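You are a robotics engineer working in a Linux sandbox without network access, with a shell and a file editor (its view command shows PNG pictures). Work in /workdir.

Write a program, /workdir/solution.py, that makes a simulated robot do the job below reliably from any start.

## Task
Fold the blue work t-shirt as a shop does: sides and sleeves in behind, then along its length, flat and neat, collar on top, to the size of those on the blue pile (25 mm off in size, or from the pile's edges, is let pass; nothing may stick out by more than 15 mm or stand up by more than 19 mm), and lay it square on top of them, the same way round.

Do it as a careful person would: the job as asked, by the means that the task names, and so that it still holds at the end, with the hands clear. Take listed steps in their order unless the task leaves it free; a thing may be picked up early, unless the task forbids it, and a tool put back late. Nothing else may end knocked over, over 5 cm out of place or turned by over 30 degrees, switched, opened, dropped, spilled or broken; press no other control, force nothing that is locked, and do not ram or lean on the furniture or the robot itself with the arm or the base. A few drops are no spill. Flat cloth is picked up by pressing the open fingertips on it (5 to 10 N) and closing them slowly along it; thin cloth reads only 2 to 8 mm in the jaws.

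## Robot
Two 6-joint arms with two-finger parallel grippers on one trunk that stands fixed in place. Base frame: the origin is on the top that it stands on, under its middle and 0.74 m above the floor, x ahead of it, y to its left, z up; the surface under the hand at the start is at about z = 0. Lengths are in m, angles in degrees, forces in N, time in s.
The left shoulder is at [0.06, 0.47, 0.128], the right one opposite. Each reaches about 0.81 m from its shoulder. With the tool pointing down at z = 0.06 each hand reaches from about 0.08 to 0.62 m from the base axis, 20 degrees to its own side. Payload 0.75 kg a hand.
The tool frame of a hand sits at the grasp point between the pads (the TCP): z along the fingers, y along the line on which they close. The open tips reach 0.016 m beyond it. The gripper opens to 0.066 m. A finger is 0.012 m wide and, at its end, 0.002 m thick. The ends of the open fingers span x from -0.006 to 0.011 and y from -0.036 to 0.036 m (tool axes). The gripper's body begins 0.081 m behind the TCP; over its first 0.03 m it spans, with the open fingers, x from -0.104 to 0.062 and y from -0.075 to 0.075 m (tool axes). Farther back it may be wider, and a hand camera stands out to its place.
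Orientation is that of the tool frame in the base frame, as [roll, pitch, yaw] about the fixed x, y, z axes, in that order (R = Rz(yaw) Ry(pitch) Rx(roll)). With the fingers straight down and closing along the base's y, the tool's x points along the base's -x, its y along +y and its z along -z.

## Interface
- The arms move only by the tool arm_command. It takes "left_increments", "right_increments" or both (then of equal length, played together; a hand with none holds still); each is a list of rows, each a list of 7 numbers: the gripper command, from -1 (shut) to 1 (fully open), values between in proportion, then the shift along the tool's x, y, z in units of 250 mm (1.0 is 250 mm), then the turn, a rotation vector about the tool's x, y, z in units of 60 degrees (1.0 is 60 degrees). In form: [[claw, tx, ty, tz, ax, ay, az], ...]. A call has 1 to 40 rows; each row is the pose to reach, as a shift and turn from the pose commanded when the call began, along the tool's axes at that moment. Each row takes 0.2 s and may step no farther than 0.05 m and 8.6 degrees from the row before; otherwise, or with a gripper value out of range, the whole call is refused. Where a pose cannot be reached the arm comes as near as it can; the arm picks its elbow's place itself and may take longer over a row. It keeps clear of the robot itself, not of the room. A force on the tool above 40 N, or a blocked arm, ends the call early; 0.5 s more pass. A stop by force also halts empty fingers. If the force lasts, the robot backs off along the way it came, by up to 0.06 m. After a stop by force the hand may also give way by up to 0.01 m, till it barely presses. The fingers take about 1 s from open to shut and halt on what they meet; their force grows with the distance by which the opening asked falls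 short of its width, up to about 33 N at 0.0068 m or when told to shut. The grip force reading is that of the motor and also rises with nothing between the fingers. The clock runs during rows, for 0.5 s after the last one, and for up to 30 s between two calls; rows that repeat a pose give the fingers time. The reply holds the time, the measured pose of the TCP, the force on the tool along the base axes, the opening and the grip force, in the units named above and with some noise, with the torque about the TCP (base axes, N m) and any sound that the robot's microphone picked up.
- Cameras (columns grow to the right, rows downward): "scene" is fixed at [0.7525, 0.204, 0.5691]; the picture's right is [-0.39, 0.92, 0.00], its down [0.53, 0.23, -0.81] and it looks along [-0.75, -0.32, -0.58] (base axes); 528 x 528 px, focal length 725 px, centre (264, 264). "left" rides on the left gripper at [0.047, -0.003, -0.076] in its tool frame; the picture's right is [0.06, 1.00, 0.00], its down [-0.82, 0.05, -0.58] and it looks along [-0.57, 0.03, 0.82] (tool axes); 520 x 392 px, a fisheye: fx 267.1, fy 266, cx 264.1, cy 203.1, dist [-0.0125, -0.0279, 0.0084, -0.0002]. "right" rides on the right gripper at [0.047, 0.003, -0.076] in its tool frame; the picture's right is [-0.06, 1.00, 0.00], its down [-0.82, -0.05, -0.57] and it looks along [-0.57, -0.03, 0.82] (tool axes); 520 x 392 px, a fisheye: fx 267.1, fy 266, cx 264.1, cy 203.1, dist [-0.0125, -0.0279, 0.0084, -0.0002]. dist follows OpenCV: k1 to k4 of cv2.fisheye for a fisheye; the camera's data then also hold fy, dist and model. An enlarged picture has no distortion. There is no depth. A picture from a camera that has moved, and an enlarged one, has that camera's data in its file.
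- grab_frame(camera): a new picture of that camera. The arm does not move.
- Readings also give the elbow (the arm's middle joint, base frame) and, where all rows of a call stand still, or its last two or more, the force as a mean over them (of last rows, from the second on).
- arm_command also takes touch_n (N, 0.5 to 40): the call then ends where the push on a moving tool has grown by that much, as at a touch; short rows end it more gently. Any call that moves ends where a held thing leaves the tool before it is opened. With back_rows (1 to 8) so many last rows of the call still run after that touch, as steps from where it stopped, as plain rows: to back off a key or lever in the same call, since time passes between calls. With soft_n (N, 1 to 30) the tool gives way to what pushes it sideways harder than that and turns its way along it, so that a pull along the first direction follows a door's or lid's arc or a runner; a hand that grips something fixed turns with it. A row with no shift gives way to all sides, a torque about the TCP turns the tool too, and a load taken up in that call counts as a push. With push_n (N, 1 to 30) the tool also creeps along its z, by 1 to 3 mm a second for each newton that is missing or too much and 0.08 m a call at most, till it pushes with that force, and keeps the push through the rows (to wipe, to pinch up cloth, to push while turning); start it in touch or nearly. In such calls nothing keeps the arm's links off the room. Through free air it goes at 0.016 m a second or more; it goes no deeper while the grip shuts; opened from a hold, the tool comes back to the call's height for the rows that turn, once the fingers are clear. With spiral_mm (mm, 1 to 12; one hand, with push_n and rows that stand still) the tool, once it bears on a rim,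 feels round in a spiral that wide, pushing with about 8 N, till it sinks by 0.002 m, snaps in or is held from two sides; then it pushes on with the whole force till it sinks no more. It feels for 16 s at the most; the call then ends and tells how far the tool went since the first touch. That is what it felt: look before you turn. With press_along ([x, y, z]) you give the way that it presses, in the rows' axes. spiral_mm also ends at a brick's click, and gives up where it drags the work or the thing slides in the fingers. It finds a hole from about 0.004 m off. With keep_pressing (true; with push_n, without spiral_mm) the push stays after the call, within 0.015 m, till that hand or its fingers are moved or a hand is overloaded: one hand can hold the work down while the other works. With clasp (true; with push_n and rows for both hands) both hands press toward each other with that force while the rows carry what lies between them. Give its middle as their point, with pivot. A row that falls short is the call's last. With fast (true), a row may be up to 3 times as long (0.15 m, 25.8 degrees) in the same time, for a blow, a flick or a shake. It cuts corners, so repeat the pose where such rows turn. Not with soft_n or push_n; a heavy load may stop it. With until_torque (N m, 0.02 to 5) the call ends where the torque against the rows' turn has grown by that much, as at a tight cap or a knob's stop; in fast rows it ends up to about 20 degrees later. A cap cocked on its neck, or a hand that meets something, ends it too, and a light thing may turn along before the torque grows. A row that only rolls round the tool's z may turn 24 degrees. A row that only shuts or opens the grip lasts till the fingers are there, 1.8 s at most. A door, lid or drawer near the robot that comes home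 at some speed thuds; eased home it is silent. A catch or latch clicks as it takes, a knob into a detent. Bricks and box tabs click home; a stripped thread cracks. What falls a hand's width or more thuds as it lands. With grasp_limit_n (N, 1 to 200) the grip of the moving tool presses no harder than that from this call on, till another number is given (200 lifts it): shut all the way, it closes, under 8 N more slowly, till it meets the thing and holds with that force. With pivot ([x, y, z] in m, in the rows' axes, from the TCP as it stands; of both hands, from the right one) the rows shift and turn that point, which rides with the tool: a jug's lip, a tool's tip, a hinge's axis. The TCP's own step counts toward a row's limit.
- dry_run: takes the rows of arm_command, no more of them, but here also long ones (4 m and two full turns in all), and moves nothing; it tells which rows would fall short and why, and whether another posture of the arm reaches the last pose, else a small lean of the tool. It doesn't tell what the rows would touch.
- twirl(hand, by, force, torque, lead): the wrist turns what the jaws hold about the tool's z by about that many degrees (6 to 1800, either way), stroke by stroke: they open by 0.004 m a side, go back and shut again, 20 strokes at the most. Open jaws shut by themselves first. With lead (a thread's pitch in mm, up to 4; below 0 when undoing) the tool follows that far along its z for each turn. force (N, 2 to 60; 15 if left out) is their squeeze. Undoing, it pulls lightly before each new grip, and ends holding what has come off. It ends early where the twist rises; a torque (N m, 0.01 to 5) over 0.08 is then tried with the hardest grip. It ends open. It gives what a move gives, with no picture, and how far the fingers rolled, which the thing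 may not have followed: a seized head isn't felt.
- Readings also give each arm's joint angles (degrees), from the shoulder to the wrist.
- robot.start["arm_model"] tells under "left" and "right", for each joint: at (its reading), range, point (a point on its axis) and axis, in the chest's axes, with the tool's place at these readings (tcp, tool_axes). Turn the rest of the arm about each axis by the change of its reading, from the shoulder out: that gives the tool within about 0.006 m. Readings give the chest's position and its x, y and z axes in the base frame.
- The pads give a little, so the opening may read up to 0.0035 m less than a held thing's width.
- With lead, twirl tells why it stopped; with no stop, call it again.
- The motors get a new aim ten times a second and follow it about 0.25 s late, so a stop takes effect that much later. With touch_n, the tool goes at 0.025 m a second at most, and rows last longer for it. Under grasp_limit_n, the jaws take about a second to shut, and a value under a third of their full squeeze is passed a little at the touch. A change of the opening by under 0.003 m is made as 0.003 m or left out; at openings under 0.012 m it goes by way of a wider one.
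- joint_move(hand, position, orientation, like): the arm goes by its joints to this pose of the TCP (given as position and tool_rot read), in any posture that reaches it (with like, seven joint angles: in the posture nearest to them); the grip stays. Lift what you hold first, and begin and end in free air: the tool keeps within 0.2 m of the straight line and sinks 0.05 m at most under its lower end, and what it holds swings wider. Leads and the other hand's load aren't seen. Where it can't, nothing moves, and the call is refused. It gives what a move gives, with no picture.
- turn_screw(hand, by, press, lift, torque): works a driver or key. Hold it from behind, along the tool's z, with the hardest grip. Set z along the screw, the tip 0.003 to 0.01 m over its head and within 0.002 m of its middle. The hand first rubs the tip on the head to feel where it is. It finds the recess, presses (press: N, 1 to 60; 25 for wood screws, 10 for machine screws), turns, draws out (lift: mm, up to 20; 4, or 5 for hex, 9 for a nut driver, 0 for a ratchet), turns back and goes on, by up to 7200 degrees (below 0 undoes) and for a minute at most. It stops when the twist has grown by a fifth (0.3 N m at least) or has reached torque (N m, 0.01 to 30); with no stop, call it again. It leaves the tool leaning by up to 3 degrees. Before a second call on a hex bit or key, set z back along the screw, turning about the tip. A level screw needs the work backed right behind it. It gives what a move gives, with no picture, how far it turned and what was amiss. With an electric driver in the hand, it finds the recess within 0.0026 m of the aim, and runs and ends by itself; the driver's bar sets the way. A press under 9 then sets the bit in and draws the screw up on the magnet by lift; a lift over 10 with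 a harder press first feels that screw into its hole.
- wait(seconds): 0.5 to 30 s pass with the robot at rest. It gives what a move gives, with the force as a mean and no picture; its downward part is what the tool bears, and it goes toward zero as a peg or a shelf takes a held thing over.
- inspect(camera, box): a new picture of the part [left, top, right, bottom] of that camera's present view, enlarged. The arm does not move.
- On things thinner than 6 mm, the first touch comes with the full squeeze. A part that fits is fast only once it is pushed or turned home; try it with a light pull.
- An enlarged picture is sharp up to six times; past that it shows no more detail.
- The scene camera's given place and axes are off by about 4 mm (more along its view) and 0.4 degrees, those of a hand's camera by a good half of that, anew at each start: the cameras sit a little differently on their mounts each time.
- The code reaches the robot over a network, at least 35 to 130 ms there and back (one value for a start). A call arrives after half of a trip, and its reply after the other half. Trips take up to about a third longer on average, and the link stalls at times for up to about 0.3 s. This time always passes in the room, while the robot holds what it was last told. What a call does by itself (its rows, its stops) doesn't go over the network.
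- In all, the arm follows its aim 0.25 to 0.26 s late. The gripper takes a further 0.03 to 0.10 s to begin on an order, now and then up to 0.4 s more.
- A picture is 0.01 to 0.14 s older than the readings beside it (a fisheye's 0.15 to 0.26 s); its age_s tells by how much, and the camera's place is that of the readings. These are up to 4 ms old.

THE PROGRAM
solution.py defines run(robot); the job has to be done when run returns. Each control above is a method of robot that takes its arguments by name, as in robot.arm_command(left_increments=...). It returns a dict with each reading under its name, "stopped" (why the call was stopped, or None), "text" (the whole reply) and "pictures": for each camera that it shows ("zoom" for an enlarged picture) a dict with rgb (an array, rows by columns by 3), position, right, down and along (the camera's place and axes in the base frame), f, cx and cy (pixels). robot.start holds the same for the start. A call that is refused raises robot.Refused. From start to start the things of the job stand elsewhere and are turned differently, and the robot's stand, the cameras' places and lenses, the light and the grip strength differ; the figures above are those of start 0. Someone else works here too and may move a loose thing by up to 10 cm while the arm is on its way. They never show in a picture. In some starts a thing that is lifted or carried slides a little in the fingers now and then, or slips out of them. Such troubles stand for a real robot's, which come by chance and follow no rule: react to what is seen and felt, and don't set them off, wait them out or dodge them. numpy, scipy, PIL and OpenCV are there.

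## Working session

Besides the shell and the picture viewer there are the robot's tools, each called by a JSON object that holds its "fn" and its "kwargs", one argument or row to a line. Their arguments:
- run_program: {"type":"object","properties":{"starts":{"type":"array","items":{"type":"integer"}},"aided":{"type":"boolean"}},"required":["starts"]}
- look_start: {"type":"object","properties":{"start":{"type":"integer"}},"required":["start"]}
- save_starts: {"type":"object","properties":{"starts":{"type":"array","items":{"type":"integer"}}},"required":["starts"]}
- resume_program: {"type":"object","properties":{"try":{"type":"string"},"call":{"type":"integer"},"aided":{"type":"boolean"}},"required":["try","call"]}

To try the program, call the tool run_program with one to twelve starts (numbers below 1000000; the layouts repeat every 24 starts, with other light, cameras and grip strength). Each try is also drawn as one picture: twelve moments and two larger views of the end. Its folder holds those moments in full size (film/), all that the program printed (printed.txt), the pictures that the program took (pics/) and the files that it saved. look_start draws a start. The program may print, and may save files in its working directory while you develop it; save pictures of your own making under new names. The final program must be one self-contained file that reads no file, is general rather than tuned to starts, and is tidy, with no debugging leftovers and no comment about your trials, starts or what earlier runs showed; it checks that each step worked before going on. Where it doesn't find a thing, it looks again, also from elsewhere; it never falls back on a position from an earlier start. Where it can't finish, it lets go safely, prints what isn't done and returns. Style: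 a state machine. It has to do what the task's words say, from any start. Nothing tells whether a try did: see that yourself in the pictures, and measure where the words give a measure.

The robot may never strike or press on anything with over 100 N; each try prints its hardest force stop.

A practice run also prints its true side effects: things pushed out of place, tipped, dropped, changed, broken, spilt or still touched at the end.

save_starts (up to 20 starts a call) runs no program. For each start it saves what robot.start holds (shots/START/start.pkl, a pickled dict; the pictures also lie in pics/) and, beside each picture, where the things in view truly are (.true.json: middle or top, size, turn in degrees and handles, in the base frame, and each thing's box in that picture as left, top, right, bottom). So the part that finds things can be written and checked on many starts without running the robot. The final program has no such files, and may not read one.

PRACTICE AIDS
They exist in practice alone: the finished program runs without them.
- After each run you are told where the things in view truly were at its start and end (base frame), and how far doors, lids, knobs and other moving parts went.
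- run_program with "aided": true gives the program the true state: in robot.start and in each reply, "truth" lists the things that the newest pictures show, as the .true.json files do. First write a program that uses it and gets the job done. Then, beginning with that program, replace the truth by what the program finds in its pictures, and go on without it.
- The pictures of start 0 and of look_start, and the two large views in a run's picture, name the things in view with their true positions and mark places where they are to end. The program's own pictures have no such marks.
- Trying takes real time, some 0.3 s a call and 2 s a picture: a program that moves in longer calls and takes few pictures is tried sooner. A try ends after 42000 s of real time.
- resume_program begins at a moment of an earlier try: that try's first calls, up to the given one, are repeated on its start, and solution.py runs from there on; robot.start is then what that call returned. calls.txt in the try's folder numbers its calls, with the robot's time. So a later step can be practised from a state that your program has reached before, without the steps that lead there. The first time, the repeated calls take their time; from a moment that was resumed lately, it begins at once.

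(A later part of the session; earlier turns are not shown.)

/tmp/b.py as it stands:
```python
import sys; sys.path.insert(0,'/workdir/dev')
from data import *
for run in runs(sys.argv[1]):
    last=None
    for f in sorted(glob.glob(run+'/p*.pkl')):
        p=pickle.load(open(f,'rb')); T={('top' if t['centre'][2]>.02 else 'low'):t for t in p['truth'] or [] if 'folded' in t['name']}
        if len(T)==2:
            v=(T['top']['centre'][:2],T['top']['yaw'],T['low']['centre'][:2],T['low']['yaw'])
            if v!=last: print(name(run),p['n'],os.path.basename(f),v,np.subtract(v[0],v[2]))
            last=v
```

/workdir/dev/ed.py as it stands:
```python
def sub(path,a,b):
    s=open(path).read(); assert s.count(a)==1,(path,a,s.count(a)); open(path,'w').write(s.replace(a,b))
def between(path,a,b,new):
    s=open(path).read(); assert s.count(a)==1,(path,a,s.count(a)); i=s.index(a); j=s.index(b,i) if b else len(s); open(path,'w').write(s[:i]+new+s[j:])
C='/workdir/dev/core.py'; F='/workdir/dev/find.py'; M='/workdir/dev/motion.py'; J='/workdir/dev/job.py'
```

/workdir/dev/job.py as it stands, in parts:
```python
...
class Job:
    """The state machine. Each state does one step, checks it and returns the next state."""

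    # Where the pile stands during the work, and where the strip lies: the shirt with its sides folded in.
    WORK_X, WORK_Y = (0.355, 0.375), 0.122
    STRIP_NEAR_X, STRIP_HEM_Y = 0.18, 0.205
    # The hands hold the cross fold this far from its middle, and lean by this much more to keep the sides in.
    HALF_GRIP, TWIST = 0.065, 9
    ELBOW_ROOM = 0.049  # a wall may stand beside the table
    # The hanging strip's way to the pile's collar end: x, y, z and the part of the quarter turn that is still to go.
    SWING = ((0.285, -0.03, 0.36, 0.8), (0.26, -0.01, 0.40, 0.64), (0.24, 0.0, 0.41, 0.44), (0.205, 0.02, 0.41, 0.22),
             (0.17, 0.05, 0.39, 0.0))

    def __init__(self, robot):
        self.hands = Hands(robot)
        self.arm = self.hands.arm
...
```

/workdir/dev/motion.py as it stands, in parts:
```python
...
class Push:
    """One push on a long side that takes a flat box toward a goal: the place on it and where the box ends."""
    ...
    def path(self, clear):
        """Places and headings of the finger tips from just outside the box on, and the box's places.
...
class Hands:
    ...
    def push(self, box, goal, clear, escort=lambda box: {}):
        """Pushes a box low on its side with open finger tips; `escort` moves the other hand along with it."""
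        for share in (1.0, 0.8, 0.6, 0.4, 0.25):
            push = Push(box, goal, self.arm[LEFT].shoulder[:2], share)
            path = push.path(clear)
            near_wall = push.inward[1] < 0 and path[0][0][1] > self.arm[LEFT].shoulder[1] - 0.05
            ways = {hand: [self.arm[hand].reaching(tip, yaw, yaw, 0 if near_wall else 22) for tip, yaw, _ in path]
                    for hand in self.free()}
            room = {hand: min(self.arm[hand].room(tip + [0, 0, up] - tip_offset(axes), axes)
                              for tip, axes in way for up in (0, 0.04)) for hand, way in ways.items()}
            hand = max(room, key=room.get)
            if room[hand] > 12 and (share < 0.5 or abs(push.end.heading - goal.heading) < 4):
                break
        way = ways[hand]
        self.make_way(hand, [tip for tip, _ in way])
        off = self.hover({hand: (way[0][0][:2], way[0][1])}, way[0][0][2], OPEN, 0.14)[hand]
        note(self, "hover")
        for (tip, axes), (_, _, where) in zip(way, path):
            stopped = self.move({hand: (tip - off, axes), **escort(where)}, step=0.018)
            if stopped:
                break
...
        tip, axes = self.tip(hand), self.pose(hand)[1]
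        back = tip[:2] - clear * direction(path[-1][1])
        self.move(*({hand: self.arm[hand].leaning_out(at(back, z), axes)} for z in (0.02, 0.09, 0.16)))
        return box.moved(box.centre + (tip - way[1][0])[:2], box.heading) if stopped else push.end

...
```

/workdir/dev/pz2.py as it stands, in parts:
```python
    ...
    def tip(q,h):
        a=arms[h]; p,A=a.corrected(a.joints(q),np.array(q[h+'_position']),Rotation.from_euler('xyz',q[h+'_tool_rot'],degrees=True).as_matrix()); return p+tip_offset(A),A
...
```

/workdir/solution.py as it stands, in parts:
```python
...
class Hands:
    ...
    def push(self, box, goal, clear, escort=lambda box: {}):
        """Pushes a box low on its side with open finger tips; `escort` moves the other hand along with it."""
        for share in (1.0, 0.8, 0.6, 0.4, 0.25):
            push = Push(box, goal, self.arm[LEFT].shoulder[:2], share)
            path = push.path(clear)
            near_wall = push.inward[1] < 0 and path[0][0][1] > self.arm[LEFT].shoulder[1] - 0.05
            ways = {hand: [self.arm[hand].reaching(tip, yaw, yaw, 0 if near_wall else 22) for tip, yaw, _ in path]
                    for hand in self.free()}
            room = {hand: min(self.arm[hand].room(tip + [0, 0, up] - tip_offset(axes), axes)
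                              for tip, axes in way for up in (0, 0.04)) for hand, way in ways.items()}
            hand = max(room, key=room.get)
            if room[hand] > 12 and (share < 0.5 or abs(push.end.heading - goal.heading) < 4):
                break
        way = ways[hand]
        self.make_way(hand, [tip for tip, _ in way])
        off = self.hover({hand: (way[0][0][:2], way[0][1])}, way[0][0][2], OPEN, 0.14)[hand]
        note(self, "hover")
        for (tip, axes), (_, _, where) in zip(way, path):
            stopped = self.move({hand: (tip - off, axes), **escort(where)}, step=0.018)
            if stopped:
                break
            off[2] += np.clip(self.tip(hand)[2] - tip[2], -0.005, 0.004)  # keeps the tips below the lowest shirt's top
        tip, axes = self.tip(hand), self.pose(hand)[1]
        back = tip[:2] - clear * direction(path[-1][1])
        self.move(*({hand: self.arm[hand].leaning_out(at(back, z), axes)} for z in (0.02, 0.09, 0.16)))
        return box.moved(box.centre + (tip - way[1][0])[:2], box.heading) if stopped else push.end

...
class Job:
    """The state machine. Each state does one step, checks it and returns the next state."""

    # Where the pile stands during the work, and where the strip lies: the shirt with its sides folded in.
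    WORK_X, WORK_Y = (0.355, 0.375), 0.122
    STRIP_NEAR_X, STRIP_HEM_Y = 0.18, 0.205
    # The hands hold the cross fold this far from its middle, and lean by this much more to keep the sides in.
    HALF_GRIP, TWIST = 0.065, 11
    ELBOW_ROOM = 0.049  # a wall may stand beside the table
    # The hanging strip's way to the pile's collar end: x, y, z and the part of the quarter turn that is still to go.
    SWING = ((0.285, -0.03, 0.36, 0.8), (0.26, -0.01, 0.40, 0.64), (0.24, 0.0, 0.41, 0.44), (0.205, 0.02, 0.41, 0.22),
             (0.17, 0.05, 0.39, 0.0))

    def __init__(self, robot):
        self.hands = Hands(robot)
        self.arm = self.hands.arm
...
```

View /workdir/viz/s.png

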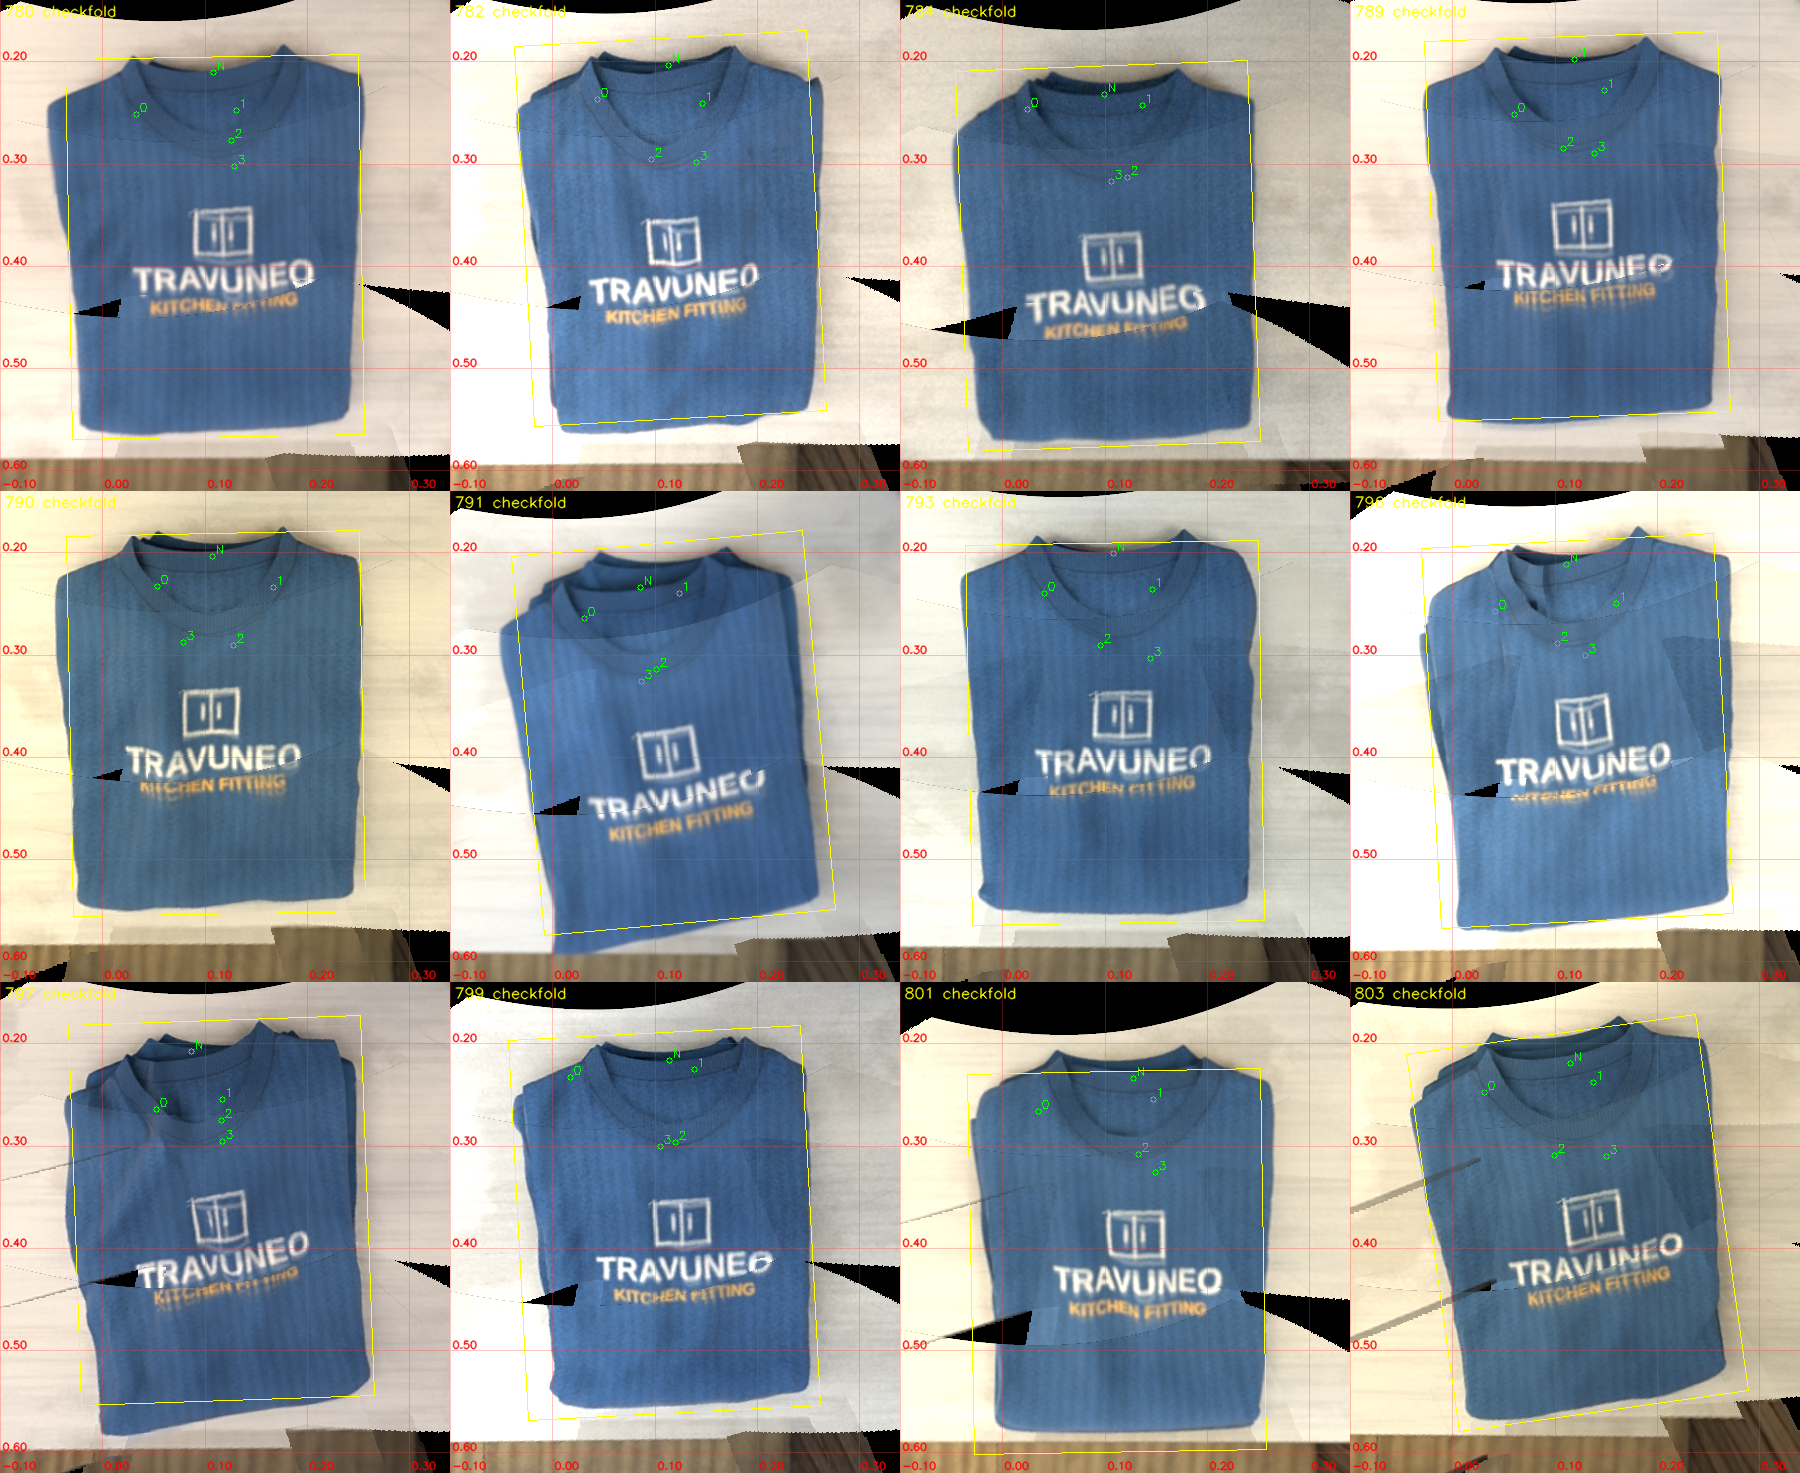

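```bash
cd /workdir; python - <<'E'
import sys; sys.path.insert(0,'dev')
from ed import *
sub(J,"HALF_GRIP, TWIST = 0.065, 11","HALF_GRIP, TWIST = 0.065, 9")
sub(M,"""            off[2] += np.clip(self.tip(hand)[2] - tip[2], -0.005, 0.004)  # keeps the tips below the lowest shirt's top
""","""            height = self.tip(hand)[2]  # the tips have to stay off the table and below the lowest shirt's top
            off[2] += np.clip(height - np.clip(height, 0.004, Push.HEIGHT), -0.003, 0.003)
""")
E
python /tmp/b.py 054_start801,054_start791 | cut -c1-130; for s in 801 797 791; do grep -E "REL (laid|packet)|## (packet|pick_up|take_corner|strip|pull_hem|fold_sides)" runs/054_start$s/log.txt | cut -c1-230 | sed 's/own.*quad/quad/'; done; sed -n '/## pick_up/,/## rested/p' runs/054_start801/log.txt | grep -v truth | cut -c1-150 | grep -E "w0.00|##"
```

```text
801 2 p001_survey_left.pkl ([0.376, 0.541], 92.0, [0.36, 0.535], 90.0) [0.016 0.006]
801 77 p034_plan_left.pkl ([0.385, 0.238], 91.0, [0.368, 0.246], 90.0) [ 0.017 -0.008]
801 88 p036_plan_left.pkl ([0.388, 0.112], 92.0, [0.372, 0.117], 91.0) [ 0.016 -0.005]
801 134 p051_turn_right.pkl ([0.389, 0.112], 92.0, [0.372, 0.117], 91.0) [ 0.017 -0.005]
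801 155 p057_laid_scene.pkl ([0.413, 0.112], 91.0, [0.372, 0.117], 91.0) [ 0.041 -0.005]
801 249 p080_plan_left.pkl ([0.401, 0.237], 96.0, [0.364, 0.22], 96.0) [0.037 0.017]
801 259 p082_plan_left.pkl ([0.396, 0.319], 96.0, [0.359, 0.301], 96.0) [0.037 0.018]
801 271 p084_plan_left.pkl ([0.401, 0.527], 94.0, [0.363, 0.507], 95.0) [0.038 0.02 ]
791 2 p001_survey_left.pkl ([0.329, 0.21], 81.0, [0.313, 0.21], 79.0) [0.016 0.   ]
791 37 p021_plan_left.pkl ([0.38, 0.208], 83.0, [0.364, 0.209], 80.0) [ 0.016 -0.001]
791 66 p028_plan_left.pkl ([0.376, 0.118], 95.0, [0.36, 0.115], 91.0) [0.016 0.003]
791 192 p061_plan_left.pkl ([0.347, 0.212], 99.0, [0.333, 0.2], 96.0) [0.014 0.012]
791 200 p062_plan_left.pkl ([0.345, 0.227], 93.0, [0.33, 0.223], 90.0) [0.015 0.004]
## pick_up
## pick_up
## pick_up
## take_corner
## pull_hem
## fold_sides
## strip {'centre': [0.336, -0.29], 'heading': 91.483, 'length': 0.354, 'width': 0.256} {'centre': [0.385, 0.116], 'heading': 2.787, 'length': 0.354, 'width': 0.282} [ 0.331 -0.093]
   REL laid slab [0.413, 0.112, 0.029] 91.0 low [0.372, 0.117, 0.009] 91.0 N (-186,21) M (-9,8) quad (153,-110) (151,121) (-178,154) (-174,-122) top 0.076
## packet {'pile': [0.385, 0.116], 'size': [0.374, 0.297], 'off_size': 0.007, 'off_edges': 0.012, 'off_print': 0.023, 'shift': [0.0, 0.008]}
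   REL packet0 slab [0.413, 0.112, 0.029] 91.0 low [0.372, 0.117, 0.009] 91.0 N (-186,21) M (-10,8) quad (154,-111) (150,126) (-177,154) (-172,-123) top 0.068
## packet {'pile': [0.408, 0.117], 'size': [0.376, 0.291], 'off_size': 0.001, 'off_edges': 0.019, 'off_print': 0.034, 'shift': [-0.03, 0.003]}
   REL packet1 slab [0.413, 0.112, 0.029] 91.0 low [0.372, 0.117, 0.009] 91.0 N (-187,9) M (-11,5) quad (154,-111) (148,125) (-182,141) (-169,-133) top 0.069
## packet {'pile': [0.408, 0.117], 'size': [0.376, 0.302], 'off_size': 0.012, 'off_edges': 0.017, 'off_print': 0.023, 'shift': [-0.012, 0.011]}
   REL packet2 slab [0.413, 0.112, 0.029] 91.0 low [0.372, 0.117, 0.009] 91.0 N (-177,26) M (-3,10) quad (153,-114) (161,127) (-163,157) (-162,-128) top 0.069
## packet {'pile': [0.408, 0.117], 'size': [0.374, 0.295], 'off_size': 0.005, 'off_edges': 0.015, 'off_print': 0.024, 'shift': [-0.02, 0.006]}
   REL packet3 slab [0.413, 0.112, 0.029] 91.0 low [0.372, 0.117, 0.009] 91.0 N (-178,19) M (-4,7) quad (153,-114) (160,126) (-167,148) (-160,-136) top 0.072
## pick_up
## take_corner
## fold_sides
## strip {'centre': [0.339, -0.285], 'heading': 89.694, 'length': 0.361, 'width': 0.264} {'centre': [0.37, 0.12], 'heading': 1.276, 'length': 0.361, 'width': 0.291} [ 0.34  -0.084]
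   REL laid slab [0.363, 0.116, 0.029] 92.0 low [0.349, 0.124, 0.009] 90.0 N (-146,-28) M (30,-5) quad (206,-116) (161,139) (-159,102) (-108,-157) top 0.083
## packet {'pile': [0.37, 0.12], 'size': [0.391, 0.298], 'off_size': 0.009, 'off_edges': 0.027, 'off_print': 0.011, 'shift': [0.015, -0.016]}
   REL packet0 slab [0.363, 0.116, 0.029] 92.0 low [0.349, 0.124, 0.009] 90.0 N (-145,-28) M (29,-5) quad (207,-116) (164,139) (-159,109) (-107,-166) top 0.079
## packet {'pile': [0.37, 0.12], 'size': [0.388, 0.299], 'off_size': 0.005, 'off_edges': 0.021, 'off_print': 0.007, 'shift': [0.003, -0.017]}
   REL packet1 slab [0.363, 0.116, 0.029] 92.0 low [0.349, 0.124, 0.009] 90.0 N (-150,-32) M (22,-8) quad (196,-115) (159,138) (-165,104) (-117,-171) top 0.078
## packet {'pile': [0.37, 0.12], 'size': [0.392, 0.296], 'off_size': 0.01, 'off_edges': 0.021, 'off_print': 0.003, 'shift': [0.001, -0.016]}
   REL packet2 slab [0.363, 0.116, 0.029] 92.0 low [0.349, 0.124, 0.009] 90.0 N (-154,-24) M (22,-5) quad (195,-114) (160,138) (-168,117) (-121,-158) top 0.079
## packet {'pile': [0.37, 0.12], 'size': [0.395, 0.29], 'off_size': 0.013, 'off_edges': 0.021, 'off_print': 0.002, 'shift': [0.002, -0.011]}
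   REL packet3 slab [0.363, 0.116, 0.029] 92.0 low [0.349, 0.124, 0.009] 90.0 N (-155,-22) M (22,-4) quad (195,-114) (160,138) (-168,118) (-120,-147) top 0.08
## pick_up
## take_corner
## pull_hem
## fold_sides
## strip {'centre': [0.336, -0.287], 'heading': 90.604, 'length': 0.347, 'width': 0.26} {'centre': [0.384, 0.107], 'heading': 5.845, 'length': 0.347, 'width': 0.276} [ 0.334 -0.093]
   REL laid slab [0.376, 0.118, 0.029] 95.0 low [0.36, 0.115, 0.009] 91.0 N (-143,-21) M (24,-15) quad (196,-126) (170,117) (-151,109) (-118,-158) top 0.074
## packet {'pile': [0.384, 0.107], 'size': [0.381, 0.295], 'off_size': 0.012, 'off_edges': 0.015, 'off_print': 0.015, 'shift': [0.012, -0.002]}
   REL packet0 slab [0.376, 0.118, 0.029] 95.0 low [0.36, 0.115, 0.009] 91.0 N (-142,-19) M (24,-13) quad (191,-128) (168,123) (-150,113) (-122,-154) top 0.07
## pick_up
[34 t=59.5 real=360] pickup L[0.474 0.143 0.021] F[ 2  1 11] w0.0074 R[ 0.504 -0.149  0.019] F[ 7  4 14] w0.0049 
## pick_up
[46 t=76.4 real=627] pickup L[0.466 0.148 0.021] F[ 0  2 10] w0.0088 R[ 0.5   -0.155  0.018] F[ 4  1 10] w0.0043 
## pick_up
[58 t=89.5 real=785] pickup L[0.462 0.15  0.021] F[-2  4  9] w0.0045 R[ 0.5   -0.159  0.018] F[2 3 8] w0.0043 
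[59 t=91.7 real=897] pickup L[0.427 0.147 0.154] F[ 2  0 -4] w0.0043 R[ 0.469 -0.159  0.155] F[ 1  1 -6] w0.0041 
[60 t=95.0 real=1038] pickup L[0.336 0.547 0.075] F[ 0 -1  4] w0.0034 R[0.349 0.068 0.297] F[ -7 -13  -7] w0.0041 
## rested
```

```bash
cd /workdir && ls dev && wc -l dev/core.py dev/find.py dev/motion.py dev/job.py dev/best052.py
```

```text
__pycache__
al.py
ba.py
best040.py
best052.py
budget.py
build.py
cam.py
core.py
data.py
devtail.py
devtail_old.py
dr.py
early.py
ed.py
elbow.py
exp015.py
exp021.py
fake.py
fake2.py
fin.py
find.py
first.py
fit.py
fit2.py
fric.py
fz.py
gap.py
heaps.py
height.py
hem.py
hemdef.py
hull.py
hull2.py
hull3.py
job.py
kin.py
lat.py
lat2.py
lat3.py
lat4.py
lay.py
lib.py
lib2.py
miss.py
mkworld.py
mo.py
motion.py
msheet.py
old024
old025
old026
old027
old031
old033
old034
old035
old036
old037
old038
old039
old040
old044
old051
old052
osheet.py
overview.py
own.py
prof.py
pstat.py
pushes.py
pz.py
pz2.py
rec.py
res.py
rest.py
rg.py
sc.py
sheet.py
show3.py
sl.py
sl2.py
slabs.py
t1.py
t2.py
t3.py
table.py
tips.py
uf.py
un.py
variants.py
views.py
wd.py
wid.py
worlds.pk
x171.py
xres.py
xres2.py
   374 dev/core.py
   343 dev/find.py
   314 dev/motion.py
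   513 dev/job.py
  1514 dev/best052.py
  3058 total
```

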